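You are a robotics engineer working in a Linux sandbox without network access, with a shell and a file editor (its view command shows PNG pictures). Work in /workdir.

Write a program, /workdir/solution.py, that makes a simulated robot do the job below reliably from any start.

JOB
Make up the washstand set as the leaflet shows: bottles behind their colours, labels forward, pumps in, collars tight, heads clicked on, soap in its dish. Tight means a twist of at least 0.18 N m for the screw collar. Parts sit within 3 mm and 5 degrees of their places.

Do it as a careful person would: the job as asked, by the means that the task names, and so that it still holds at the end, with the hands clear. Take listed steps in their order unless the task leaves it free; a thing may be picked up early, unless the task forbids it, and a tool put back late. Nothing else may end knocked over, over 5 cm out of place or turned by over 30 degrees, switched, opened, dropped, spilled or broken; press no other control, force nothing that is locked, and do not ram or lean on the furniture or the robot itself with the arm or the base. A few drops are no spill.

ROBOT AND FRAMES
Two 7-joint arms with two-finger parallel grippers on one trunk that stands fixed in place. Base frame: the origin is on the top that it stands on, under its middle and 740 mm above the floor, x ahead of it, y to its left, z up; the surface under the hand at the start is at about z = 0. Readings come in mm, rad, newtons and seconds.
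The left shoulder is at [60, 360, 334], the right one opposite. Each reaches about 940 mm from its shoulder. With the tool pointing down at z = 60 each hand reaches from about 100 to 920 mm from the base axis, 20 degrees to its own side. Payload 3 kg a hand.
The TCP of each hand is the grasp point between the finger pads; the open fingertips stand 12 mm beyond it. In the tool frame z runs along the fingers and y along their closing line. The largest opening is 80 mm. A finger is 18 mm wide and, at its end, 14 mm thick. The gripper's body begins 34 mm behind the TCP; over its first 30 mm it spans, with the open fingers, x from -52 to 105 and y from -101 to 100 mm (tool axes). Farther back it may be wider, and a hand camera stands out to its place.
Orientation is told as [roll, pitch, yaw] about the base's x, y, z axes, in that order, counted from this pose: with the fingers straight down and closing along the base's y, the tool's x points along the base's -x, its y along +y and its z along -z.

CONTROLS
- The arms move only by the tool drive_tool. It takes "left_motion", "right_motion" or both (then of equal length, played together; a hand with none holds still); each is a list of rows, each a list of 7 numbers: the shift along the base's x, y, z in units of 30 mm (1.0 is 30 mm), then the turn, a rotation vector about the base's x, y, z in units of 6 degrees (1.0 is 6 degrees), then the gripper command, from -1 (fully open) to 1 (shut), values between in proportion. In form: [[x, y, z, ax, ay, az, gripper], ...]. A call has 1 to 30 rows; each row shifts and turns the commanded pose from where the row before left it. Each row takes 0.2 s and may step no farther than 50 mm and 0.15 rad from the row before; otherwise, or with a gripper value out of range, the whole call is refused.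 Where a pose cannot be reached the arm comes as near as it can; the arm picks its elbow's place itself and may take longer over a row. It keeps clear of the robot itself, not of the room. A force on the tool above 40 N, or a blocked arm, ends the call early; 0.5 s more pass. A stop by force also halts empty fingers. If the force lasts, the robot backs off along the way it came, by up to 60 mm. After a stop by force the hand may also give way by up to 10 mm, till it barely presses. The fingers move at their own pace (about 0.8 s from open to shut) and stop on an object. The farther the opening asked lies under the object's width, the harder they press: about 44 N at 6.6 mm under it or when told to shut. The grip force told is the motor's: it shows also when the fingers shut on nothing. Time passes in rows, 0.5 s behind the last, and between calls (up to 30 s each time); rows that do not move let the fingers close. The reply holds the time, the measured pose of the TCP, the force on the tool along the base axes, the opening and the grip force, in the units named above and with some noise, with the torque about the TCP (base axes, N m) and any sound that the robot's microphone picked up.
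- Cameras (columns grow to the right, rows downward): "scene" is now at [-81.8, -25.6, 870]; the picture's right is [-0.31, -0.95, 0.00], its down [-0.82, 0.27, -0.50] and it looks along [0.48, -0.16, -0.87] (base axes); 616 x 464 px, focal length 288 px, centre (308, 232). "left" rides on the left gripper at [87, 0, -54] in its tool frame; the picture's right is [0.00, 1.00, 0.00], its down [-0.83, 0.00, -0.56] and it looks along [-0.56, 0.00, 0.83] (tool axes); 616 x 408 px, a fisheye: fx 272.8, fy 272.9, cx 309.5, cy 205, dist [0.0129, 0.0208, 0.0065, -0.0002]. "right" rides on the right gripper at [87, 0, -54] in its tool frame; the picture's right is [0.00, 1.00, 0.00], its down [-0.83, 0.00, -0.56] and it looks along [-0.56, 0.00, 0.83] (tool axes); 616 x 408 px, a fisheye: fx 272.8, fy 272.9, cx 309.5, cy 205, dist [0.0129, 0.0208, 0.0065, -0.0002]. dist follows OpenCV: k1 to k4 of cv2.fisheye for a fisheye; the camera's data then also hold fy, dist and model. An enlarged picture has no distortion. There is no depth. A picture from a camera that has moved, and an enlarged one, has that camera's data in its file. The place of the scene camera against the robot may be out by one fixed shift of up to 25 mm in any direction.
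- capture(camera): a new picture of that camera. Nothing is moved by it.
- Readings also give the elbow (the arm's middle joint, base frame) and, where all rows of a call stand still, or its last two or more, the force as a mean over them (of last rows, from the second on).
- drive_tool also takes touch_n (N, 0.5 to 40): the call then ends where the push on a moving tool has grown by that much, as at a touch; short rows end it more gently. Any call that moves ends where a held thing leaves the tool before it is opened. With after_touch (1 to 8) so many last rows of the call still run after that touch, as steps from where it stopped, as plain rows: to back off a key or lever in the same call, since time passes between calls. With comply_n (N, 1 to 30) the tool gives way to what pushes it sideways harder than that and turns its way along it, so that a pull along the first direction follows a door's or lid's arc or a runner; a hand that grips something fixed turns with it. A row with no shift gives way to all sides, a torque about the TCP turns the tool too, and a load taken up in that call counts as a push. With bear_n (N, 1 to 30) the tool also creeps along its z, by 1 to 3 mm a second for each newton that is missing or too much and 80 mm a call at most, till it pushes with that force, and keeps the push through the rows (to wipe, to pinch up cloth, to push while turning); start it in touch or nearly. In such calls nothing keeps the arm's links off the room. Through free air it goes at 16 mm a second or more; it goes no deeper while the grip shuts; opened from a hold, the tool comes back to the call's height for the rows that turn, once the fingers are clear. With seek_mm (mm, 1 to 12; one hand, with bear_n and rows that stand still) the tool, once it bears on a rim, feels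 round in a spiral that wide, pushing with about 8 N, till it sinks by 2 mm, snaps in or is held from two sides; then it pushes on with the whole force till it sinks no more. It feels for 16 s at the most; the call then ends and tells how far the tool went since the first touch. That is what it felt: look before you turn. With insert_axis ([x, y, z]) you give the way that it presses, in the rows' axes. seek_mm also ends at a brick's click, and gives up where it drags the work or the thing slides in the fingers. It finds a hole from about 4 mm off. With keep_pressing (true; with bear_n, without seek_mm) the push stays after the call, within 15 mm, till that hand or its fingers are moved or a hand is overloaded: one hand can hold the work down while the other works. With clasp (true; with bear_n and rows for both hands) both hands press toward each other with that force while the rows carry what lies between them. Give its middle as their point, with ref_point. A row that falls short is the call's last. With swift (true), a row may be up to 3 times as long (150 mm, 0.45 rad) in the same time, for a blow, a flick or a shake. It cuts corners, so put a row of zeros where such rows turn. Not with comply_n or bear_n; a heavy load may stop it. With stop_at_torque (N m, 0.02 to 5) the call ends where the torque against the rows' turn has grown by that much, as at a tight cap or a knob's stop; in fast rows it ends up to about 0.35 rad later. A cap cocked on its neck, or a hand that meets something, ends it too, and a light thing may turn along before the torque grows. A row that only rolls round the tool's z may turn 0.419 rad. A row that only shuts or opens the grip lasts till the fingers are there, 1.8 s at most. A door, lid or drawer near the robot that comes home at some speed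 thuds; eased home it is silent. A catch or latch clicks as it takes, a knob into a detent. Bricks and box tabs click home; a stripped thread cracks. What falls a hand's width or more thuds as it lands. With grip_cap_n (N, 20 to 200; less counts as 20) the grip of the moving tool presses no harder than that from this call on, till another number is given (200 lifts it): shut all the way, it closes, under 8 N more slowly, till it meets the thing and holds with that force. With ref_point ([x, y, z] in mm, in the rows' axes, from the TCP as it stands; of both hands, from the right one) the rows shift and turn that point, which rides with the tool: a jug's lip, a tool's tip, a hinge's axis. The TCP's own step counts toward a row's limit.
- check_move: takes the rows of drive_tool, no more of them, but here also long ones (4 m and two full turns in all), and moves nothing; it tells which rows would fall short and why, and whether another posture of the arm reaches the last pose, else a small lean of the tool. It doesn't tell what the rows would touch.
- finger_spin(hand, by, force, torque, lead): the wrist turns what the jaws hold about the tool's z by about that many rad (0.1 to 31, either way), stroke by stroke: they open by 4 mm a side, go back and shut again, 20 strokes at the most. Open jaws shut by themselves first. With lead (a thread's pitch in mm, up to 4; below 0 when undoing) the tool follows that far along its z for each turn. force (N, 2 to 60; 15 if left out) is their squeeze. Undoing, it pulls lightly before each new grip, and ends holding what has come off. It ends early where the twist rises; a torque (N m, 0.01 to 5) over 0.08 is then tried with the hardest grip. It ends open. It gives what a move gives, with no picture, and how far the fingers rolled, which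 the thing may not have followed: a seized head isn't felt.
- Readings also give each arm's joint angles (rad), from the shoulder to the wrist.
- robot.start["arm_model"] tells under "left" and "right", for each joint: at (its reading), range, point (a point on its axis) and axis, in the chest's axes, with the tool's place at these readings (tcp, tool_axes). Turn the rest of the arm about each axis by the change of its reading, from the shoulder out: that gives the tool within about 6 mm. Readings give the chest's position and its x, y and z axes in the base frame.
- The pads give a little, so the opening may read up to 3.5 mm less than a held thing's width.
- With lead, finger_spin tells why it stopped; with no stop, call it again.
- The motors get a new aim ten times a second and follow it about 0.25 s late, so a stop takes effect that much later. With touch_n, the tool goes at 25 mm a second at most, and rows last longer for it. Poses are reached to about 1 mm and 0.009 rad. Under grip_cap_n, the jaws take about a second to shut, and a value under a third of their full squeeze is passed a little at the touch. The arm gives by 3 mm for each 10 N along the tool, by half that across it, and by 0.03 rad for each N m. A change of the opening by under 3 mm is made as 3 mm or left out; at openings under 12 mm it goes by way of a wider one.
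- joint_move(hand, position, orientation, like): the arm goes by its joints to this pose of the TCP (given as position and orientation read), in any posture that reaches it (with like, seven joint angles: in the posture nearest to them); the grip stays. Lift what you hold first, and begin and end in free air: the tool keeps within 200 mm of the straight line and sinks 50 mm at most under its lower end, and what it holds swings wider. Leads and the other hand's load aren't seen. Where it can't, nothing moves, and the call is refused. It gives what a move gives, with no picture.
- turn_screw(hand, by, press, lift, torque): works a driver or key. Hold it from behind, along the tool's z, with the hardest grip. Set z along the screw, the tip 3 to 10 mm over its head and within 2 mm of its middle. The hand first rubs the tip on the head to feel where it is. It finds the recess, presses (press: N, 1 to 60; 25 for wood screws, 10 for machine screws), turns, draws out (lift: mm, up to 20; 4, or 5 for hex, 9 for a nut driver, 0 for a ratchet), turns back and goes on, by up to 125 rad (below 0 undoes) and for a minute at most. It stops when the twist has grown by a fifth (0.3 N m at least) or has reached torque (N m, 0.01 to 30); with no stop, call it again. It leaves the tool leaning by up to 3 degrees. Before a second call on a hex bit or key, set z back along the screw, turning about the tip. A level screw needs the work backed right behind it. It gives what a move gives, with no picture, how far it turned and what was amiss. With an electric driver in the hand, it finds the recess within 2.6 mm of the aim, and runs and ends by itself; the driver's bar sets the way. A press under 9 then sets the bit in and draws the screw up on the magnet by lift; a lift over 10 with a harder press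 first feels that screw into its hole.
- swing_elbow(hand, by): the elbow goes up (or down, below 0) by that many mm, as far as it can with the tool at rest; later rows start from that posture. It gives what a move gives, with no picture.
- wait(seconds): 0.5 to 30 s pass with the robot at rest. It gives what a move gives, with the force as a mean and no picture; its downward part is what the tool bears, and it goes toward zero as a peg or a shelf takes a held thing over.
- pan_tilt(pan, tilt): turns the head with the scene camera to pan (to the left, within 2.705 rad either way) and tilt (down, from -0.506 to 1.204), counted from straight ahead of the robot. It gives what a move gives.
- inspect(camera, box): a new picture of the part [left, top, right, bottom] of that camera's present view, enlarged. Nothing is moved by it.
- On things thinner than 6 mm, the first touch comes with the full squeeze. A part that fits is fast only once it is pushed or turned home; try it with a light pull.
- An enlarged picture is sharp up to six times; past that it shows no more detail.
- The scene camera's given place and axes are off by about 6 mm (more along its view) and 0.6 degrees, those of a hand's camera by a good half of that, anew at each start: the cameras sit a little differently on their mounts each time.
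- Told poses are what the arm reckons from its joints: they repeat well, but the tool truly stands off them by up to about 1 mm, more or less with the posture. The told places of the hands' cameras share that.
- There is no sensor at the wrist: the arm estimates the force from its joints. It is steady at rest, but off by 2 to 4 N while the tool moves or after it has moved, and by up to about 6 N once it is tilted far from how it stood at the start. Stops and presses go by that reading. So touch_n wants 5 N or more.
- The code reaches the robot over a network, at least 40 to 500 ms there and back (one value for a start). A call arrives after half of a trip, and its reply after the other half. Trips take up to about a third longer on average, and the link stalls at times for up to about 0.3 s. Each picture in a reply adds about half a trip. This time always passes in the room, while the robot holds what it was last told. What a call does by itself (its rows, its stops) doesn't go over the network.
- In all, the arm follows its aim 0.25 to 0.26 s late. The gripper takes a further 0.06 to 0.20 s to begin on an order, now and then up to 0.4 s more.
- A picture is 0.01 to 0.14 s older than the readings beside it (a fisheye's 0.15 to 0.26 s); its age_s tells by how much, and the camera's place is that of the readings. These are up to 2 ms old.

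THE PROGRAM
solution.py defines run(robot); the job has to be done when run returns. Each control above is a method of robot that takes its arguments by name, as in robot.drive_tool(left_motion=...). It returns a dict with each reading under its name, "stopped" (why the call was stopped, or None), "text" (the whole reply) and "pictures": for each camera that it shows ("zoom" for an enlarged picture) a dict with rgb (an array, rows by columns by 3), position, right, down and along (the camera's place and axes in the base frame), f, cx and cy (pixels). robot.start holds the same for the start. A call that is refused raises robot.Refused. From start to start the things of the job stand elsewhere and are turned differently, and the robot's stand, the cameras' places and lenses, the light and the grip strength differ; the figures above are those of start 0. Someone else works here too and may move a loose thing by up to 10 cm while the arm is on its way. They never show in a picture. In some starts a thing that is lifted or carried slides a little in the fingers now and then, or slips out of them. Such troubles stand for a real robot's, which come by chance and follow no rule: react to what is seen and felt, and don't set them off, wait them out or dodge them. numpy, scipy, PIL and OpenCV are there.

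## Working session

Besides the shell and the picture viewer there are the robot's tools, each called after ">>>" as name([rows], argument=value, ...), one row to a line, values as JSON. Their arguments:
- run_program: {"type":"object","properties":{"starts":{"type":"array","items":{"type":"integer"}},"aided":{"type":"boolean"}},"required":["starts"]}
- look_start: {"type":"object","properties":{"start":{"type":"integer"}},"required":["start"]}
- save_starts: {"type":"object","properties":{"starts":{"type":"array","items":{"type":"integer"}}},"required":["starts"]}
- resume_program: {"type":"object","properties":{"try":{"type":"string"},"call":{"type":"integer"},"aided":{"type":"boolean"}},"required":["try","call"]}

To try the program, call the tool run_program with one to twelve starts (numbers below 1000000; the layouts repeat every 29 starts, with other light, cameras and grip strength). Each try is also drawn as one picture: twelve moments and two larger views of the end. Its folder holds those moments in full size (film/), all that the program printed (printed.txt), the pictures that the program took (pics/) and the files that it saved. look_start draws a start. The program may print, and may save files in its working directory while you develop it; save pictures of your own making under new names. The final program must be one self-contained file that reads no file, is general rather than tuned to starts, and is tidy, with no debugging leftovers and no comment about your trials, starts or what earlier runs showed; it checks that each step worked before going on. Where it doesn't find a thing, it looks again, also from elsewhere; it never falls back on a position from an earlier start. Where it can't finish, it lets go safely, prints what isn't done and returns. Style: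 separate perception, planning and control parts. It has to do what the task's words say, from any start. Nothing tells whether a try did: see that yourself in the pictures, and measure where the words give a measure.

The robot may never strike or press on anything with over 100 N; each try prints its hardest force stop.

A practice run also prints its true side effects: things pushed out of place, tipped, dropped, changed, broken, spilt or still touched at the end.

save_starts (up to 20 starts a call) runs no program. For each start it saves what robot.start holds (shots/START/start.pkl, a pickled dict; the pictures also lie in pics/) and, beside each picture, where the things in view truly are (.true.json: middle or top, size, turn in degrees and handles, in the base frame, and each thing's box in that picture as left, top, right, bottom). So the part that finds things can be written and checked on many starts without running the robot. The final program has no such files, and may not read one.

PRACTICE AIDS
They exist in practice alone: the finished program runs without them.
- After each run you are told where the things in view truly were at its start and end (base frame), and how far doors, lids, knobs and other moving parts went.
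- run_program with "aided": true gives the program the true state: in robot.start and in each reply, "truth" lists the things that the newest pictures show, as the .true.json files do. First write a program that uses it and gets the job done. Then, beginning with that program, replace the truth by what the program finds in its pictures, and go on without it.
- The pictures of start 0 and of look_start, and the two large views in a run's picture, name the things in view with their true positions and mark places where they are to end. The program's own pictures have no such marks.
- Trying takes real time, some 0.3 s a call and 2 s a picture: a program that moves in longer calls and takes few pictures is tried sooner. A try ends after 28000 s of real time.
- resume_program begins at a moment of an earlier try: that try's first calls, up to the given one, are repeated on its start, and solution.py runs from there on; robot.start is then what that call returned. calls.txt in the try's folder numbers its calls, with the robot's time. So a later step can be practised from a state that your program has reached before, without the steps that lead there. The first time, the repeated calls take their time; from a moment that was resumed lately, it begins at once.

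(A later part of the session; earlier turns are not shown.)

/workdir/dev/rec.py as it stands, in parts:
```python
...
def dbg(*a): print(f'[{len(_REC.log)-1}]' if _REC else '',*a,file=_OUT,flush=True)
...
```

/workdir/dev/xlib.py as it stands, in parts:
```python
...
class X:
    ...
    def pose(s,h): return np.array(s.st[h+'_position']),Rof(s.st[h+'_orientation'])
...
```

>>> run_program(starts=[32,36,38,40,42,44,45,46,47,48,63,72], aided=true)

```text
start 32: the program ran to its end; ended at 1167 s after 594 calls; force stops 0; side effects: none; picture: runs/030_start32/film.png
truly, at the start (base frame, mm): cement caddy middle [284.0, -171.0, 18.0], turned 164.0 degrees; yellow pump bottle middle [204.0, 154.0, 57.0], turned -43.0 degrees; pump insert middle [527.0, -245.0, 89.0], turned -32.0 degrees; green pump bottle middle [103.0, 84.0, 57.0], turned -64.0 degrees; pump insert middle [579.0, -276.0, 89.0], turned -32.0 degrees; purple pump bottle middle [302.0, 74.0, 57.0], turned 15.0 degrees; pump insert middle [630.0, -308.0, 89.0], turned -32.0 degrees; pink soap cake middle [396.0, -26.0, 12.0], turned 147.0 degrees; screw collar middle [375.0, -393.0, 9.0], turned -28.0 degrees; pump head middle [441.0, -300.0, 20.0], turned 134.0 degrees; screw collar middle [340.0, -472.0, 9.0], turned -48.0 degrees; pump head middle [484.0, -344.0, 20.0], turned 134.0 degrees; screw collar middle [435.0, -438.0, 9.0], turned -102.0 degrees; pump head middle [531.0, -396.0, 20.0], turned -35.0 degrees; washstand set leaflet middle [527.0, 77.0, 133.0], turned -48.0 degrees; peg board middle [476.0, -353.0, 8.0], turned -46.0 degrees
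truly, at the end (base frame, mm): cement caddy middle [285.0, -171.0, 18.0], turned 164.0 degrees; yellow pump bottle middle [352.0, -226.0, 69.0], turned 163.0 degrees; pump insert middle [352.0, -226.0, 89.0], turned -31.0 degrees; green pump bottle middle [276.0, -205.0, 69.0], turned 164.0 degrees; pump insert middle [276.0, -204.0, 89.0], turned -12.0 degrees; purple pump bottle middle [198.0, -182.0, 69.0], turned 164.0 degrees; pump insert middle [198.0, -182.0, 89.0], turned 51.0 degrees; pink soap cake middle [296.0, -127.0, 24.0], turned -16.0 degrees; screw collar middle [352.0, -226.0, 121.0], turned -135.0 degrees; pump head middle [355.0, -215.0, 159.0], turned 165.0 degrees; screw collar middle [276.0, -205.0, 121.0], turned -136.0 degrees; pump head middle [279.0, -193.0, 159.0], turned 165.0 degrees; screw collar middle [198.0, -182.0, 121.0], turned 150.0 degrees; pump head middle [201.0, -171.0, 159.0], turned 165.0 degrees; washstand set leaflet middle [527.0, 77.0, 133.0], turned -48.0 degrees; peg board middle [476.0, -353.0, 8.0], turned -46.0 degrees
The washstand set is made up.
calls 594 pictures 73 cpu 70

start 36: the program ran to its end; ended at 1680 s after 922 calls; force stops 0; side effects: none; picture: runs/030_start36/film.png
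truly, at the start (base frame, mm): cement caddy middle [341.0, -159.0, 18.0], turned -139.0 degrees; yellow pump bottle middle [273.0, 32.0, 57.0], turned -23.0 degrees; pump insert middle [572.0, -248.0, 89.0], turned -52.0 degrees; green pump bottle middle [68.0, -128.0, 57.0], turned -15.0 degrees; pump insert middle [609.0, -295.0, 89.0], turned -52.0 degrees; purple pump bottle middle [217.0, -80.0, 57.0], turned -44.0 degrees; pump insert middle [646.0, -342.0, 89.0], turned -52.0 degrees; pink soap cake middle [419.0, -320.0, 12.0], turned 55.0 degrees; screw collar middle [379.0, -412.0, 9.0], turned -44.0 degrees; pump head middle [534.0, -399.0, 20.0], turned 135.0 degrees; screw collar middle [479.0, -355.0, 9.0], turned -6.0 degrees; pump head middle [577.0, -443.0, 20.0], turned 135.0 degrees; screw collar middle [415.0, -525.0, 9.0], turned -53.0 degrees; pump head middle [621.0, -487.0, 20.0], turned 135.0 degrees; washstand set leaflet middle [588.0, 50.0, 133.0], turned -41.0 degrees; pump stand middle [609.0, -295.0, 62.0], turned -52.0 degrees
truly, at the end (base frame, mm): cement caddy middle [341.0, -159.0, 18.0], turned -139.0 degrees; yellow pump bottle middle [417.0, -125.0, 73.0], turned -139.0 degrees; pump insert middle [365.0, -185.0, 89.0], turned 104.0 degrees; green pump bottle middle [364.0, -185.0, 69.0], turned -141.0 degrees; pump insert middle [413.0, -121.0, 93.0], turned 96.0 degrees; purple pump bottle middle [304.0, -238.0, 69.0], turned -140.0 degrees; pump insert middle [304.0, -238.0, 89.0], turned 13.0 degrees; pink soap cake middle [419.0, -320.0, 12.0], turned 55.0 degrees; screw collar middle [304.0, -238.0, 121.0], turned 150.0 degrees; pump head middle [534.0, -399.0, 20.0], turned 135.0 degrees; screw collar middle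 [407.0, -115.0, 124.0], turned -106.0 degrees; pump head middle [577.0, -443.0, 20.0], turned 135.0 degrees; screw collar middle [364.0, -185.0, 121.0], turned 69.0 degrees; pump head middle [621.0, -487.0, 20.0], turned 135.0 degrees; pump stand middle [609.0, -295.0, 62.0], turned -52.0 degrees; washstand set leaflet middle [588.0, 50.0, 133.0], turned -41.0 degrees
Mishap: the move was stopped: stopped in row 12 (right hand): the held thing left the tool; the commanded pose is now the measured one.
Mishap: the grip missed the collar.
Mishap: no black collar was found.
Mishap: a part cannot be gripped where it is.
Mishap: no black collar was found.
Mishap: no black collar was found.
Mishap: no black collar was found.
Mishap: no black collar was found.
Mishap: no black collar was found.
Mishap: a part cannot be gripped where it is.
Mishap: no black collar was found.
Mishap: no black collar was found.
Mishap: a part cannot be gripped where it is.
Mishap: no black collar was found.
Mishap: no black collar was found.
Mishap: a part cannot be gripped where it is.
Not done: collar (yellow), head (yellow), head (green), head (purple), soap
calls 922 pictures 254 cpu 277

start 38: the program ran to its end; ended at 1477 s after 891 calls; force stops 1, the hardest at 42 N; side effects: none; picture: runs/030_start38/film.png
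truly, at the start (base frame, mm): cement caddy middle [426.0, -170.0, 18.0], turned 45.0 degrees; yellow pump bottle middle [284.0, 53.0, 57.0], turned -33.0 degrees; pump insert middle [607.0, -298.0, 89.0], turned -51.0 degrees; green pump bottle middle [121.0, -74.0, 57.0], turned 163.0 degrees; pump insert middle [645.0, -345.0, 89.0], turned -51.0 degrees; purple pump bottle middle [270.0, -108.0, 57.0], turned 31.0 degrees; pump insert middle [683.0, -391.0, 89.0], turned -51.0 degrees; pink soap cake middle [206.0, -207.0, 12.0], turned 143.0 degrees; screw collar middle [379.0, -388.0, 9.0], turned -41.0 degrees; pump head middle [536.0, -396.0, 20.0], turned 139.0 degrees; screw collar middle [435.0, -417.0, 9.0], turned -62.0 degrees; pump head middle [583.0, -437.0, 20.0], turned 139.0 degrees; screw collar middle [528.0, -493.0, 9.0], turned -156.0 degrees; pump head middle [629.0, -478.0, 20.0], turned 139.0 degrees; washstand set leaflet middle [582.0, 26.0, 133.0], turned -48.0 degrees; peg board middle [575.0, -446.0, 8.0], turned -41.0 degrees
truly, at the end (base frame, mm): cement caddy middle [426.0, -170.0, 18.0], turned 45.0 degrees; yellow pump bottle middle [345.0, -202.0, 69.0], turned 45.0 degrees; pump insert middle [458.0, -89.0, 89.0], turned 151.0 degrees; green pump bottle middle [402.0, -145.0, 69.0], turned 45.0 degrees; pump insert middle [402.0, -145.0, 89.0], turned 49.0 degrees; purple pump bottle middle [458.0, -89.0, 69.0], turned 44.0 degrees; pump insert middle [345.0, -203.0, 89.0], turned -149.0 degrees; pink soap cake middle [206.0, -207.0, 12.0], turned 143.0 degrees; screw collar middle [458.0, -89.0, 121.0], turned 23.0 degrees; pump head middle [353.0, -211.0, 159.0], turned 45.0 degrees; screw collar middle [402.0,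 -145.0, 121.0], turned 30.0 degrees; pump head middle [619.0, -316.0, 24.0], turned 151.0 degrees; screw collar middle [345.0, -202.0, 121.0], turned -37.0 degrees; pump head middle [410.0, -153.0, 159.0], turned 43.0 degrees; washstand set leaflet middle [582.0, 26.0, 133.0], turned -48.0 degrees; pump stand middle [645.0, -345.0, 62.0], turned -51.0 degrees
Mishap: the arm was stopped: stopped (right hand): the held thing left the tool; the commanded pose is now the measured one.
Mishap: no black head was found.
Mishap: no black head was found.
Mishap: the head does not sit well in its place.
Mishap: the head is not where it was.
Mishap: no black head was found.
Mishap: no black head was found.
Mishap: no black head was found.
Mishap: the head does not sit well in its place.
Mishap: the head is not where it was.
Mishap: the head does not sit well in its place.
Mishap: the head is not where it was.
Mishap: the head does not sit well in its place.
Mishap: the head is not where it was.
Mishap: no black head was found.
Mishap: the head does not sit well in its place.
Not done: head (purple), soap
calls 891 pictures 233 cpu 165

start 40: the program ran to its end; ended at 1074 s after 555 calls; force stops 0; side effects: none; picture: runs/030_start40/film.png
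truly, at the start (base frame, mm): cement caddy middle [426.0, -185.0, 18.0], turned -163.0 degrees; yellow pump bottle middle [211.0, 87.0, 57.0], turned 96.0 degrees; pump insert middle [629.0, -288.0, 89.0], turned -39.0 degrees; green pump bottle middle [48.0, -100.0, 57.0], turned -18.0 degrees; pump insert middle [676.0, -326.0, 89.0], turned -39.0 degrees; purple pump bottle middle [299.0, -48.0, 57.0], turned 87.0 degrees; pump insert middle [722.0, -364.0, 89.0], turned -39.0 degrees; pink soap cake middle [294.0, -328.0, 12.0], turned -66.0 degrees; screw collar middle [461.0, -436.0, 9.0], turned -31.0 degrees; pump head middle [596.0, -382.0, 20.0], turned 117.0 degrees; screw collar middle [497.0, -538.0, 9.0], turned -18.0 degrees; pump head middle [624.0, -437.0, 20.0], turned 117.0 degrees; screw collar middle [467.0, -608.0, 9.0], turned -53.0 degrees; pump head middle [653.0, -492.0, 20.0], turned 117.0 degrees; washstand set leaflet middle [586.0, 38.0, 133.0], turned -41.0 degrees; pump stand middle [676.0, -326.0, 62.0], turned -39.0 degrees
truly, at the end (base frame, mm): cement caddy middle [427.0, -185.0, 18.0], turned -163.0 degrees; yellow pump bottle middle [513.0, -195.0, 69.0], turned -164.0 degrees; pump insert middle [513.0, -195.0, 89.0], turned 9.0 degrees; green pump bottle middle [436.0, -219.0, 69.0], turned -164.0 degrees; pump insert middle [436.0, -218.0, 89.0], turned 65.0 degrees; purple pump bottle middle [361.0, -242.0, 69.0], turned -163.0 degrees; pump insert middle [361.0, -242.0, 89.0], turned 11.0 degrees; pink soap cake middle [413.0, -144.0, 24.0], turned 17.0 degrees; screw collar middle [436.0, -219.0, 121.0], turned -176.0 degrees; pump head middle [358.0, -231.0, 159.0], turned -163.0 degrees; screw collar middle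 [513.0, -195.0, 121.0], turned -136.0 degrees; pump head middle [432.0, -207.0, 159.0], turned -163.0 degrees; screw collar middle [361.0, -242.0, 121.0], turned 164.0 degrees; pump head middle [510.0, -184.0, 159.0], turned -163.0 degrees; washstand set leaflet middle [586.0, 38.0, 133.0], turned -41.0 degrees; pump stand middle [676.0, -326.0, 62.0], turned -39.0 degrees
The washstand set is made up.
calls 555 pictures 77 cpu 226

start 42: the program ran to its end; ended at 1085 s after 589 calls; force stops 1, the hardest at 44 N; side effects: none; picture: runs/030_start42/film.png
truly, at the start (base frame, mm): cement caddy middle [358.0, -259.0, 18.0], turned 91.0 degrees; yellow pump bottle middle [377.0, 66.0, 57.0], turned -62.0 degrees; pump insert middle [406.0, -467.0, 89.0], turned -73.0 degrees; green pump bottle middle [201.0, 4.0, 57.0], turned -114.0 degrees; pump insert middle [424.0, -524.0, 89.0], turned -73.0 degrees; purple pump bottle middle [324.0, -42.0, 57.0], turned 123.0 degrees; pump insert middle [441.0, -581.0, 89.0], turned -73.0 degrees; pink soap cake middle [202.0, -177.0, 12.0], turned 94.0 degrees; screw collar middle [198.0, -373.0, 9.0], turned -122.0 degrees; pump head middle [299.0, -475.0, 20.0], turned 95.0 degrees; screw collar middle [178.0, -465.0, 9.0], turned -68.0 degrees; pump head middle [298.0, -540.0, 20.0], turned -55.0 degrees; screw collar middle [206.0, -618.0, 9.0], turned -97.0 degrees; pump head middle [311.0, -599.0, 20.0], turned 95.0 degrees; washstand set leaflet middle [568.0, -103.0, 133.0], turned -84.0 degrees; peg board middle [294.0, -538.0, 8.0], turned -85.0 degrees
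truly, at the end (base frame, mm): cement caddy middle [358.0, -259.0, 18.0], turned 91.0 degrees; yellow pump bottle middle [324.0, -339.0, 69.0], turned 92.0 degrees; pump insert middle [322.0, -260.0, 89.0], turned 169.0 degrees; green pump bottle middle [322.0, -259.0, 69.0], turned 91.0 degrees; pump insert middle [321.0, -180.0, 89.0], turned -156.0 degrees; purple pump bottle middle [322.0, -180.0, 69.0], turned 92.0 degrees; pump insert middle [324.0, -339.0, 89.0], turned 172.0 degrees; pink soap cake middle [402.0, -258.0, 24.0], turned -88.0 degrees; screw collar middle [322.0, -259.0, 121.0], turned 92.0 degrees; pump head middle [333.0, -180.0, 159.0], turned 91.0 degrees; screw collar middle [322.0, -180.0, 121.0], turned 7.0 degrees; pump head middle [336.0, -338.0, 159.0], turned 91.0 degrees; screw collar middle [324.0, -339.0, 121.0], turned -178.0 degrees; pump head middle [334.0, -260.0, 159.0], turned 91.0 degrees; washstand set leaflet middle [568.0, -103.0, 133.0], turned -84.0 degrees; pump stand middle [424.0, -524.0, 62.0], turned -73.0 degrees
The washstand set is made up.
calls 589 pictures 74 cpu 72

start 44: the program ran to its end; ended at 1380 s after 732 calls; force stops 0; side effects: none; picture: runs/030_start44/film.png
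truly, at the start (base frame, mm): cement caddy middle [308.0, -279.0, 18.0], turned -4.0 degrees; yellow pump bottle middle [357.0, -59.0, 57.0], turned -71.0 degrees; pump insert middle [377.0, -481.0, 89.0], turned -84.0 degrees; green pump bottle middle [127.0, -25.0, 57.0], turned 57.0 degrees; pump insert middle [384.0, -541.0, 89.0], turned -84.0 degrees; purple pump bottle middle [251.0, -80.0, 57.0], turned -63.0 degrees; pump insert middle [390.0, -600.0, 89.0], turned -84.0 degrees; pink soap cake middle [100.0, -132.0, 12.0], turned -158.0 degrees; screw collar middle [151.0, -476.0, 9.0], turned -62.0 degrees; pump head middle [264.0, -519.0, 20.0], turned 87.0 degrees; screw collar middle [111.0, -546.0, 9.0], turned -61.0 degrees; pump head middle [261.0, -581.0, 20.0], turned 87.0 degrees; screw collar middle [178.0, -620.0, 9.0], turned -104.0 degrees; pump head middle [258.0, -643.0, 20.0], turned 87.0 degrees; washstand set leaflet middle [588.0, -304.0, 133.0], turned -95.0 degrees; pump stand middle [384.0, -541.0, 62.0], turned -84.0 degrees
truly, at the end (base frame, mm): cement caddy middle [308.0, -278.0, 18.0], turned -4.0 degrees; yellow pump bottle middle [232.0, -238.0, 69.0], turned -5.0 degrees; pump insert middle [390.0, -250.0, 89.0], turned 162.0 degrees; green pump bottle middle [311.0, -242.0, 69.0], turned -4.0 degrees; pump insert middle [312.0, -242.0, 89.0], turned -13.0 degrees; purple pump bottle middle [390.0, -250.0, 69.0], turned -5.0 degrees; pump insert middle [232.0, -238.0, 89.0], turned -11.0 degrees; pink soap cake middle [304.0, -323.0, 24.0], turned 176.0 degrees; screw collar middle [390.0, -250.0, 121.0], turned -170.0 degrees; pump head middle [389.0, -261.0, 159.0], turned -4.0 degrees; screw collar middle [311.0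, -242.0, 121.0], turned 23.0 degrees; pump head middle [311.0, -254.0, 159.0], turned -4.0 degrees; screw collar middle [232.0, -238.0, 121.0], turned 162.0 degrees; pump head middle [231.0, -249.0, 159.0], turned -5.0 degrees; washstand set leaflet middle [588.0, -304.0, 133.0], turned -95.0 degrees; pump stand middle [384.0, -541.0, 62.0], turned -84.0 degrees
Mishap: the hand did not get down to the soap.
Mishap: the hand did not get down to the soap.
The washstand set is made up.
calls 732 pictures 95 cpu 87

start 45: the program ran to its end; ended at 1101 s after 503 calls; force stops 0; side effects: none; picture: runs/030_start45/film.png
truly, at the start (base frame, mm): cement caddy middle [403.0, -165.0, 18.0], turned -111.0 degrees; yellow pump bottle middle [176.0, 37.0, 57.0], turned -26.0 degrees; pump insert middle [643.0, -246.0, 89.0], turned -37.0 degrees; green pump bottle middle [128.0, -91.0, 57.0], turned -56.0 degrees; pump insert middle [691.0, -282.0, 89.0], turned -37.0 degrees; purple pump bottle middle [304.0, 19.0, 57.0], turned -157.0 degrees; pump insert middle [738.0, -319.0, 89.0], turned -37.0 degrees; pink soap cake middle [303.0, -365.0, 12.0], turned -91.0 degrees; screw collar middle [364.0, -425.0, 9.0], turned -63.0 degrees; pump head middle [550.0, -407.0, 20.0], turned 152.0 degrees; screw collar middle [447.0, -501.0, 9.0], turned -23.0 degrees; pump head middle [605.0, -436.0, 20.0], turned 152.0 degrees; screw collar middle [501.0, -568.0, 9.0], turned -66.0 degrees; pump head middle [671.0, -475.0, 20.0], turned -49.0 degrees; washstand set leaflet middle [544.0, 86.0, 133.0], turned -39.0 degrees; pump stand middle [691.0, -282.0, 62.0], turned -37.0 degrees
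truly, at the end (base frame, mm): cement caddy middle [403.0, -164.0, 18.0], turned -111.0 degrees; yellow pump bottle middle [464.0, -103.0, 69.0], turned -112.0 degrees; pump insert middle [464.0, -103.0, 89.0], turned 4.0 degrees; green pump bottle middle [434.0, -178.0, 69.0], turned -111.0 degrees; pump insert middle [406.0, -252.0, 89.0], turned -129.0 degrees; purple pump bottle middle [406.0, -252.0, 69.0], turned -111.0 degrees; pump insert middle [434.0, -178.0, 89.0], turned -33.0 degrees; pink soap cake middle [361.0, -149.0, 24.0], turned 68.0 degrees; screw collar middle [464.0, -103.0, 121.0], turned -113.0 degrees; pump head middle [453.0, -98.0, 159.0], turned -111.0 degrees; screw collar middle [406.0, -252.0, 121.0], turned -75.0 degrees; pump head middle [423.0, -173.0, 159.0], turned -111.0 degrees; screw collar middle [434.0, -178.0, 121.0], turned 140.0 degrees; pump head middle [395.0, -248.0, 159.0], turned -112.0 degrees; washstand set leaflet middle [544.0, 86.0, 133.0], turned -39.0 degrees; pump stand middle [691.0, -282.0, 62.0], turned -37.0 degrees
The washstand set is made up.
calls 503 pictures 74 cpu 63

start 46: the program ran to its end; ended at 999 s after 513 calls; force stops 1, the hardest at 42 N; side effects: none; picture: runs/030_start46/film.png
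truly, at the start (base frame, mm): cement caddy middle [380.0, -202.0, 18.0], turned -114.0 degrees; yellow pump bottle middle [452.0, 60.0, 57.0], turned -41.0 degrees; pump insert middle [451.0, -434.0, 89.0], turned -102.0 degrees; green pump bottle middle [221.0, -4.0, 57.0], turned -88.0 degrees; pump insert middle [438.0, -492.0, 89.0], turned -102.0 degrees; purple pump bottle middle [325.0, 44.0, 57.0], turned -118.0 degrees; pump insert middle [425.0, -551.0, 89.0], turned -102.0 degrees; pink soap cake middle [150.0, -84.0, 12.0], turned 169.0 degrees; screw collar middle [207.0, -441.0, 9.0], turned -88.0 degrees; pump head middle [338.0, -400.0, 20.0], turned 90.0 degrees; screw collar middle [152.0, -503.0, 9.0], turned -110.0 degrees; pump head middle [338.0, -462.0, 20.0], turned 90.0 degrees; screw collar middle [219.0, -564.0, 9.0], turned -106.0 degrees; pump head middle [338.0, -524.0, 20.0], turned 90.0 degrees; pump stand middle [438.0, -492.0, 62.0], turned -102.0 degrees; peg board middle [326.0, -462.0, 8.0], turned -90.0 degrees
truly, at the end (base frame, mm): cement caddy middle [380.0, -202.0, 18.0], turned -114.0 degrees; yellow pump bottle middle [445.0, -144.0, 69.0], turned -116.0 degrees; pump insert middle [379.0, -289.0, 89.0], turned 163.0 degrees; green pump bottle middle [412.0, -216.0, 69.0], turned -115.0 degrees; pump insert middle [411.0, -217.0, 89.0], turned -56.0 degrees; purple pump bottle middle [379.0, -289.0, 69.0], turned -114.0 degrees; pump insert middle [445.0, -144.0, 89.0], turned 150.0 degrees; pink soap cake middle [341.0, -185.0, 24.0], turned -114.0 degrees; screw collar middle [445.0, -144.0, 121.0], turned 62.0 degrees; pump head middle [434.0, -139.0, 159.0], turned -114.0 degrees; screw collar middle [412.0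, -216.0, 121.0], turned -73.0 degrees; pump head middle [401.0, -212.0, 159.0], turned -114.0 degrees; screw collar middle [379.0, -289.0, 121.0], turned -36.0 degrees; pump head middle [369.0, -285.0, 159.0], turned -114.0 degrees; washstand set leaflet middle [657.0, -125.0, 133.0], turned -87.0 degrees; peg board middle [326.0, -462.0, 8.0], turned -90.0 degrees
The washstand set is made up.
calls 513 pictures 73 cpu 74

start 47: the program ran to its end; ended at 1148 s after 529 calls; force stops 0; side effects: none; picture: runs/030_start47/film.png
truly, at the start (base frame, mm): cement caddy middle [362.0, -255.0, 18.0], turned -96.0 degrees; yellow pump bottle middle [196.0, 100.0, 57.0], turned 12.0 degrees; pump insert middle [641.0, -258.0, 89.0], turned -56.0 degrees; green pump bottle middle [100.0, -160.0, 57.0], turned -27.0 degrees; pump insert middle [674.0, -308.0, 89.0], turned -56.0 degrees; purple pump bottle middle [211.0, -39.0, 57.0], turned -14.0 degrees; pump insert middle [708.0, -357.0, 89.0], turned -56.0 degrees; pink soap cake middle [399.0, -6.0, 12.0], turned 98.0 degrees; screw collar middle [366.0, -494.0, 9.0], turned -76.0 degrees; pump head middle [542.0, -349.0, 20.0], turned 141.0 degrees; screw collar middle [411.0, -455.0, 9.0], turned -52.0 degrees; pump head middle [590.0, -388.0, 20.0], turned 141.0 degrees; screw collar middle [538.0, -481.0, 9.0], turned -111.0 degrees; pump head middle [638.0, -427.0, 20.0], turned 141.0 degrees; washstand set leaflet middle [568.0, 51.0, 133.0], turned -43.0 degrees; peg board middle [583.0, -397.0, 8.0], turned -39.0 degrees
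truly, at the end (base frame, mm): cement caddy middle [362.0, -255.0, 18.0], turned -96.0 degrees; yellow pump bottle middle [404.0, -179.0, 69.0], turned -97.0 degrees; pump insert middle [388.0, -338.0, 89.0], turned -48.0 degrees; green pump bottle middle [396.0, -259.0, 69.0], turned -97.0 degrees; pump insert middle [405.0, -178.0, 89.0], turned -130.0 degrees; purple pump bottle middle [388.0, -338.0, 69.0], turned -97.0 degrees; pump insert middle [396.0, -259.0, 89.0], turned -123.0 degrees; pink soap cake middle [317.0, -250.0, 24.0], turned 84.0 degrees; screw collar middle [388.0, -338.0, 121.0], turned 84.0 degrees; pump head middle [376.0, -337.0, 159.0], turned -96.0 degrees; screw collar middle [396.0, -259.0, 121.0], turned -71.0 degrees; pump head middle [393.0, -177.0, 159.0], turned -96.0 degrees; screw collar middle [404.0, -179.0, 121.0], turned -144.0 degrees; pump head middle [384.0, -258.0, 159.0], turned -96.0 degrees; peg board middle [583.0, -397.0, 8.0], turned -39.0 degrees; pump stand middle [674.0, -307.0, 62.0], turned -56.0 degrees
The washstand set is made up.
calls 529 pictures 76 cpu 239

start 48: the program ran to its end; ended at 1017 s after 505 calls; force stops 0; side effects: none; picture: runs/030_start48/film.png
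truly, at the start (base frame, mm): cement caddy middle [369.0, -185.0, 18.0], turned 21.0 degrees; yellow pump bottle middle [141.0, 66.0, 57.0], turned -61.0 degrees; pump insert middle [633.0, -286.0, 89.0], turned -60.0 degrees; green pump bottle middle [116.0, -73.0, 57.0], turned -42.0 degrees; pump insert middle [664.0, -338.0, 89.0], turned -60.0 degrees; purple pump bottle middle [229.0, -83.0, 57.0], turned -18.0 degrees; pump insert middle [694.0, -390.0, 89.0], turned -60.0 degrees; pink soap cake middle [254.0, 113.0, 12.0], turned -94.0 degrees; screw collar middle [449.0, -373.0, 9.0], turned -11.0 degrees; pump head middle [543.0, -386.0, 20.0], turned 134.0 degrees; screw collar middle [430.0, -533.0, 9.0], turned -82.0 degrees; pump head middle [564.0, -437.0, 20.0], turned -34.0 degrees; screw collar middle [489.0, -471.0, 9.0], turned -42.0 degrees; pump head middle [629.0, -475.0, 20.0], turned 134.0 degrees; washstand set leaflet middle [521.0, 74.0, 133.0], turned -47.0 degrees; pump stand middle [664.0, -338.0, 62.0], turned -60.0 degrees
truly, at the end (base frame, mm): cement caddy middle [369.0, -185.0, 18.0], turned 21.0 degrees; yellow pump bottle middle [281.0, -181.0, 69.0], turned 20.0 degrees; pump insert middle [356.0, -152.0, 89.0], turned 78.0 degrees; green pump bottle middle [356.0, -152.0, 69.0], turned 20.0 degrees; pump insert middle [432.0, -124.0, 89.0], turned 136.0 degrees; purple pump bottle middle [432.0, -124.0, 69.0], turned 20.0 degrees; pump insert middle [282.0, -181.0, 89.0], turned 46.0 degrees; pink soap cake middle [383.0, -226.0, 24.0], turned -159.0 degrees; screw collar middle [432.0, -124.0, 121.0], turned 52.0 degrees; pump head middle [436.0, -135.0, 159.0], turned 21.0 degrees; screw collar middle [281.0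, -181.0, 121.0], turned 154.0 degrees; pump head middle [360.0, -163.0, 159.0], turned 20.0 degrees; screw collar middle [356.0, -152.0, 121.0], turned 24.0 degrees; pump head middle [286.0, -192.0, 159.0], turned 21.0 degrees; washstand set leaflet middle [521.0, 74.0, 133.0], turned -47.0 degrees; pump stand middle [664.0, -338.0, 62.0], turned -60.0 degrees
The washstand set is made up.
calls 505 pictures 74 cpu 62

start 63: the program ran to its end; ended at 1209 s after 517 calls; force stops 2, the hardest at 45 N; side effects: none; picture: runs/030_start63/film.png
truly, at the start (base frame, mm): cement caddy middle [383.0, -258.0, 18.0], turned 128.0 degrees; yellow pump bottle middle [162.0, -81.0, 57.0], turned -35.0 degrees; pump insert middle [639.0, -345.0, 89.0], turned -36.0 degrees; green pump bottle middle [100.0, -158.0, 57.0], turned -37.0 degrees; pump insert middle [687.0, -381.0, 89.0], turned -36.0 degrees; purple pump bottle middle [275.0, -95.0, 57.0], turned -54.0 degrees; pump insert middle [735.0, -417.0, 89.0], turned -36.0 degrees; pink soap cake middle [362.0, 103.0, 12.0], turned -155.0 degrees; screw collar middle [374.0, -486.0, 9.0], turned -25.0 degrees; pump head middle [572.0, -390.0, 20.0], turned 40.0 degrees; screw collar middle [498.0, -458.0, 9.0], turned 91.0 degrees; pump head middle [603.0, -454.0, 20.0], turned -134.0 degrees; screw collar middle [482.0, -569.0, 9.0], turned -14.0 degrees; pump head middle [654.0, -490.0, 20.0], turned 129.0 degrees; washstand set leaflet middle [609.0, -36.0, 133.0], turned -44.0 degrees; peg board middle [606.0, -449.0, 8.0], turned -51.0 degrees
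truly, at the end (base frame, mm): cement caddy middle [383.0, -258.0, 18.0], turned 128.0 degrees; yellow pump bottle middle [405.0, -342.0, 69.0], turned 127.0 degrees; pump insert middle [405.0, -342.0, 89.0], turned 122.0 degrees; green pump bottle middle [356.0, -278.0, 69.0], turned 128.0 degrees; pump insert middle [305.0, -217.0, 89.0], turned 42.0 degrees; purple pump bottle middle [306.0, -217.0, 69.0], turned 128.0 degrees; pump insert middle [356.0, -278.0, 89.0], turned 62.0 degrees; pink soap cake middle [418.0, -230.0, 24.0], turned 128.0 degrees; screw collar middle [306.0, -217.0, 121.0], turned -146.0 degrees; pump head middle [365.0, -271.0, 159.0], turned 128.0 degrees; screw collar middle [405.0, -342.0, 121.0], turned -67.0 degrees; pump head middle [414.0, -335.0, 159.0], turned 129.0 degrees; screw collar middle [356.0, -278.0, 121.0], turned -141.0 degrees; pump head middle [315.0, -210.0, 159.0], turned 129.0 degrees; washstand set leaflet middle [609.0, -36.0, 133.0], turned -44.0 degrees; pump stand middle [687.0, -381.0, 62.0], turned -36.0 degrees
The washstand set is made up.
calls 517 pictures 76 cpu 67

start 72: the program ran to its end; ended at 1043 s after 520 calls; force stops 0; side effects: none; picture: runs/030_start72/film.png
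truly, at the start (base frame, mm): cement caddy middle [375.0, -245.0, 18.0], turned -6.0 degrees; yellow pump bottle middle [183.0, 31.0, 57.0], turned -164.0 degrees; pump insert middle [601.0, -318.0, 89.0], turned -45.0 degrees; green pump bottle middle [123.0, -125.0, 57.0], turned -148.0 degrees; pump insert middle [644.0, -360.0, 89.0], turned -45.0 degrees; purple pump bottle middle [280.0, -67.0, 57.0], turned -67.0 degrees; pump insert middle [686.0, -403.0, 89.0], turned -45.0 degrees; pink soap cake middle [288.0, 103.0, 12.0], turned 84.0 degrees; screw collar middle [315.0, -450.0, 9.0], turned -63.0 degrees; pump head middle [534.0, -367.0, 20.0], turned 133.0 degrees; screw collar middle [480.0, -524.0, 9.0], turned -136.0 degrees; pump head middle [584.0, -418.0, 20.0], turned -177.0 degrees; screw collar middle [638.0, -555.0, 9.0], turned -39.0 degrees; pump head middle [619.0, -458.0, 20.0], turned 133.0 degrees; washstand set leaflet middle [613.0, -49.0, 133.0], turned -59.0 degrees; peg board middle [568.0, -420.0, 8.0], turned -47.0 degrees
truly, at the end (base frame, mm): cement caddy middle [375.0, -246.0, 18.0], turned -6.0 degrees; yellow pump bottle middle [298.0, -203.0, 69.0], turned -6.0 degrees; pump insert middle [378.0, -211.0, 89.0], turned -168.0 degrees; green pump bottle middle [379.0, -211.0, 69.0], turned -6.0 degrees; pump insert middle [457.0, -219.0, 89.0], turned 167.0 degrees; purple pump bottle middle [457.0, -219.0, 69.0], turned -6.0 degrees; pump insert middle [299.0, -203.0, 89.0], turned 25.0 degrees; pink soap cake middle [370.0, -289.0, 24.0], turned -6.0 degrees; screw collar middle [457.0, -219.0, 121.0], turned 119.0 degrees; pump head middle [298.0, -215.0, 159.0], turned -6.0 degrees; screw collar middle [298.0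, -203.0, 121.0], turned -81.0 degrees; pump head middle [456.0, -231.0, 159.0], turned -8.0 degrees; screw collar middle [379.0, -211.0, 121.0], turned 34.0 degrees; pump head middle [377.0, -223.0, 159.0], turned -8.0 degrees; pump stand middle [644.0, -360.0, 62.0], turned -45.0 degrees; peg board middle [570.0, -421.0, 8.0], turned -47.0 degrees
The washstand set is made up.
calls 520 pictures 74 cpu 64
```

```bash
cd /workdir && cat > dev/g.sh <<'EOF'
#!/bin/bash
# g.sh run_start pattern before after
echo "=== $1 $2"; grep -v "scene:\|caddy again\|PUSH -\|front [a-z]* bottle" runs/$1/dbg.txt | grep -m1 -B$3 -A$4 "$2" | sed 's/; the commanded pose.*//; s/  */ /g' | cut -c1-170
EOF
chmod +x dev/g.sh; dev/g.sh 030_start36 "held thing left" 4 30; python3 dev/scan.py runs/030_start36 | cut -c1-200 | head -20
```

```text
=== 030_start36 held thing left
[341] touch at 1.7
[344] check collar score 0.77 sharp 0.94 seen 0.84 shift [-1.33 -0.16 3.21] tilt 2.6 spin 0.0 |err [0.9 1. 0.5] tilt 2.6/8
[344] strokes of 120 lean 0
[369] stroke 716 115 STOP Tz 0.14 dz 0.8 true yaw -156.0 115.0
[385] drive_tool: stopped in row 12 (right hand): the held thing left the tool
[385] TROUBLE the move was stopped: stopped in row 12 (right hand): the held thing left the tool
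[402] strokes of 120 lean 0
[406] TROUBLE the grip missed the collar
[430] spot black 0 [ 876. -704. 17.] collar 0.45 0.83 1.0 82 |err [ 501.6 -540.4 -106.8] tilt 81.7/0
[434] spot black 0 [48. 4. 17.] collar 0.24 0.4 0.48 91 |err [-264.7 245.4 -105.2] tilt 90.9/0
[438] spot black 0 [ 876. -748. 17.] collar 0.42 0.69 1.0 98 |err [ 521.8 -548.6 -105. ] tilt 98.5/0
[444] spot black 0 [428. -80. 17.] head 0.39 0.47 0.85 0 |err [-101.8 310.4 10.3] yaw -106.5 tilt 0.0/0
[449] spot black 0 [ 388. -168. 17.] head 0.59 0.69 0.5 91 |err [-151.9 225.3 24.7] yaw -12.2 tilt 91.1/0
[453] spot black 0 [ 756. -808. 17.] collar 0.41 0.69 1.0 95 |err [ 470.2 -589.6 -105. ] tilt 94.8/0
[456] in seat collar 0.25 0.47 [-2.19 0.16 5.81]
[456] TROUBLE no black collar was found
[477] spot black 0 [ 876. -712. 17.] collar 0.38 0.68 1.0 97 |err [ 527.5 -526.7 -105.1] tilt 97.3/0
[481] spot black 0 [ 324. -212. 17.] collar 0.47 0.62 1.0 80 |err [-35.1 -20.5 -65.7] tilt 80.1/0
[483] spot black 0 [52. 4. 17.] collar 0.53 0.58 0.65 104 |err [-263.6 223.9 -104.8] tilt 104.1/0
[487] spot black 0 [ 740. -840. 17.] collar 0.51 0.81 1.0 82 |err [ 439. -610.9 -100.5] tilt 82.1/0
[490] spot black 0 [464. -72. 17.] collar 0.4 0.79 0.64 98 |err [ 47. 23.2 -108. ] tilt 97.8/15
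[492] spot black 0 [436. -24. 17.] collar 0.32 0.6 1.0 98 |err [ 8.8 80.5 -106.1] tilt 98.0/15
[496] spot black 0 [ 396. -164. 17.] collar 0.65 0.74 0.5 93 |err [ -5.1 23.9 -75.4] tilt 93.5/0
[496] TROUBLE a part cannot be gripped where it is
[513] spot black 0 [52. 0. 17.] collar 0.44 0.54 0.7 80 |err [-262.7 229.1 -105. ] tilt 80.1/0
[515] spot black 0 [432. -76. 17.] collar 0.79 0.95 0.39 91 |err [ 30.8 18. -108. ] tilt 91.0/15
[517] spot black 0 [424. -8. 17.] head 0.29 0.43 0.38 88 |err [-150.1 348.7 -10.1] yaw -69.7 tilt 88.2/0
[521] spot black 0 [ 876. -692. 17.] collar 0.42 0.65 1.0 104 |err [ 504.5 -533. -105.1] tilt 104.5/0
[524] in seat collar 0.3 0.5 [-2.67 2.67 1.81]
[524] TROUBLE no black collar was found
[545] spot black 0 [ 876. -704. 17.] collar 0.43 0.78 1.0 97 |err [ 519.7 -522.1 -101.2] tilt 96.5/0
[549] spot black 0 [52. 4. 17.] head 0.44 0.65 0.23 68 |err [-505.5 390.2 -11.4] yaw 62.1 tilt 67.8/0
[553] spot black 0 [ 760. -812. 17.] collar 0.49 0.71 1.0 105 |err [ 455.2 -594. -106.4] tilt 104.6/0
[557] spot black 0 [ 388. -152. 17.] collar 0.53 0.7 0.89 102 |err [ 25.1 34.1 -68.6] tilt 101.9/0
[559] spot black 0 [432. -40. 17.] collar 0.53 0.61 0.68 84 |err [ 3. 49.4 -107.7] tilt 84.0/15
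030_start36
   923
   [196]drive MOVED screw collar [ 307. -239.  134.]->[ 305. -238.  128.] tilt 0 tool [ 307. -239.  143.]
   [341]drive SLIP screw collar [-2.1 -0.3 -1. ] tilt 8
   [350] TILT screw collar 0
   [385]drive MOVED yellow pump bottle [ 425. -133.   69.]->[ 416. -125.   73.] tilt 15 tool [ 429. -130.  131.]
   [385]drive MOVED pump insert [ 427. -132.   90.]->[ 412. -122.   94.] tilt 15 tool [ 429. -130.  131.]
   [385]drive MOVED screw collar [ 427. -134.  122.]->[ 407. -116.  124.] tilt 15 tool [ 429. -130.  131.]
```

```bash
cd /workdir && dev/g.sh 030_start38 "held thing left" 4 36
```

```text
=== 030_start38 held thing left
[398] check head score 0.91 sharp 0.98 seen 1.0 shift [-0.05 0.13 0.79] tilt 0.1 spin 0.1 |err [-0.1 1.1 0.9] yaw 0.2 tilt 0.1/1
[398] == head cost 4.5 lean 0 t 765.0 
[403] take head score 0.92 sharp 0.98 seen 1.0 moved 1.6 |err [-0.8 0.5 0.9] yaw -0.1 tilt 0.1/0
[406] width 24.3 25.4 43.2
[410] joint_move: heard: thud | stopped (right hand): the held thing left the tool
[410] TROUBLE the arm was stopped: stopped (right hand): the held thing left the tool
[429] spot black 0 [52. 0. 17.] collar 0.44 0.61 0.59 86 |err [-306.2 189.1 -105.2] tilt 86.0/0
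[434] spot black 0 [ 876. -748. 17.] collar 0.4 0.71 1.0 98 |err [ 537.7 -527.9 -104.9] tilt 98.4/0
[437] in seat head 0.29 0.45 [ 2.56 0.2 -2.88]
[437] == head cost 4.7 lean 0 t 824.5 
[442] take head score 0.94 sharp 0.95 seen 1.0 moved 2.2 |err [-1.1 0.8 1.1] yaw 0.5 tilt 0.1/0
[446] width 24.3 25.4 43.1
[452] held head score 0.96 sharp 1.0 seen 0.49 slip [-0.77 2.65 -0.89] 0.9 |err [-0.7 1. 0.3] yaw 2.0 tilt 0.2/0
[452] host pump score 0.54 sharp 0.76 seen 0.3 moved [ 1.34 -0.17 0.02] |err [-0.3 0.2 0.5] tilt 0.0/0
[455] touch at 8.0
[467] drive_tool: heard: snap
[467] PUSH SNAP cmd [ -3.5 -1.8 -24. ] moved [ 0.3 0.3 -7.6] F [0.9, -1.3, 38.1] head z 159.0 tilt 1 lean 0
[468] drive_tool: stopped in row 3 (right hand): the force on the tool passed its limit at 42 N (the readings are from after the stop)
[471] check head score 0.88 sharp 0.97 seen 1.0 shift [0. 0.63 0.43] tilt 0.3 spin -1.7 |err [-0.3 0.4 0.4] yaw 0.3 tilt 0.3/1
[474] in seat head 0.35 0.54 [-3.16 0.14 2.28]
[474] TROUBLE no black head was found
[496] spot black 0 [ 876. -700. 17.] collar 0.48 0.81 1.0 104 |err [ 521.6 -521.2 -107.6] tilt 104.2/0
[501] spot black 0 [48. -4. 17.] collar 0.44 0.65 0.37 91 |err [-307.6 204. -105.4] tilt 90.9/0
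[505] spot black 0 [ 756. -808. 17.] head 0.23 0.32 1.0 0 |err [ 169.8 -519.9 -7.3] yaw -115.8 tilt 0.0/93
[507] spot black 0 [ 820. -764. 17.] collar 0.48 0.83 1.0 97 |err [ 477.7 -565.5 -102. ] tilt 96.9/0
[510] in seat head 0.59 0.67 [ 8.38 3.36 -1.15]
[510] TROUBLE no black head was found
[531] spot black 0 [ 876. -708. 17.] collar 0.47 0.82 1.0 95 |err [ 519.6 -524.2 -101.9] tilt 94.9/0
[536] spot black 0 [48. 0. 17.] collar 0.43 0.57 0.35 89 |err [-306.7 199. -104.9] tilt 89.0/0
[540] spot black 0 [ 736. -840. 17.] collar 0.44 0.65 1.0 105 |err [ 394.9 -647. -105.3] tilt 104.5/0
[543] in seat head 0.69 0.74 [ 8.56 -0.33 -1.11]
[544] check head score 0.71 sharp 0.76 seen 1.0 shift [ 8.74 0.3 -0.61] tilt 7.1 spin -87.5 |err [49.3 56.4 0.2] yaw -85.5 tilt 7.1/1
[544] TROUBLE the head does not sit well in its place
[558] == head cost 2.2 lean 0 t 990.4 
[561] take head score 0.4 sharp 0.44 seen 0.92 moved 19.6 |err [52.7 57.4 -0.3] yaw -80.7 tilt 7.1/1
[561] TROUBLE the head is not where it was
[584] spot black 0 [ 876. -700. 17.] collar 0.41 0.69 1.0 97 |err [ 548.8 -504. -105.2] tilt 96.6/0
[586] spot black 0 [ 848. -732. 17.] collar 0.46 0.84 1.0 102 |err [ 517.2 -527.1 -106.1] tilt 101.6/0
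[590] spot black 0 [52. -4. 17.] head 0.44 0.52 0.32 90 |err [-323.6 188.8 -148.8] yaw 12.4 tilt 89.6/0
[594] spot black 0 [484. -48. 17.] collar 0.65 0.87 0.26 0 |err [ 5.5 40.2 -111.5] tilt 0.0/0
[597] spot black 0 [ 756. -808. 17.] collar 0.4 0.7 1.0 94 |err [ 427.5 -625.9 -105. ] tilt 94.4/0
```

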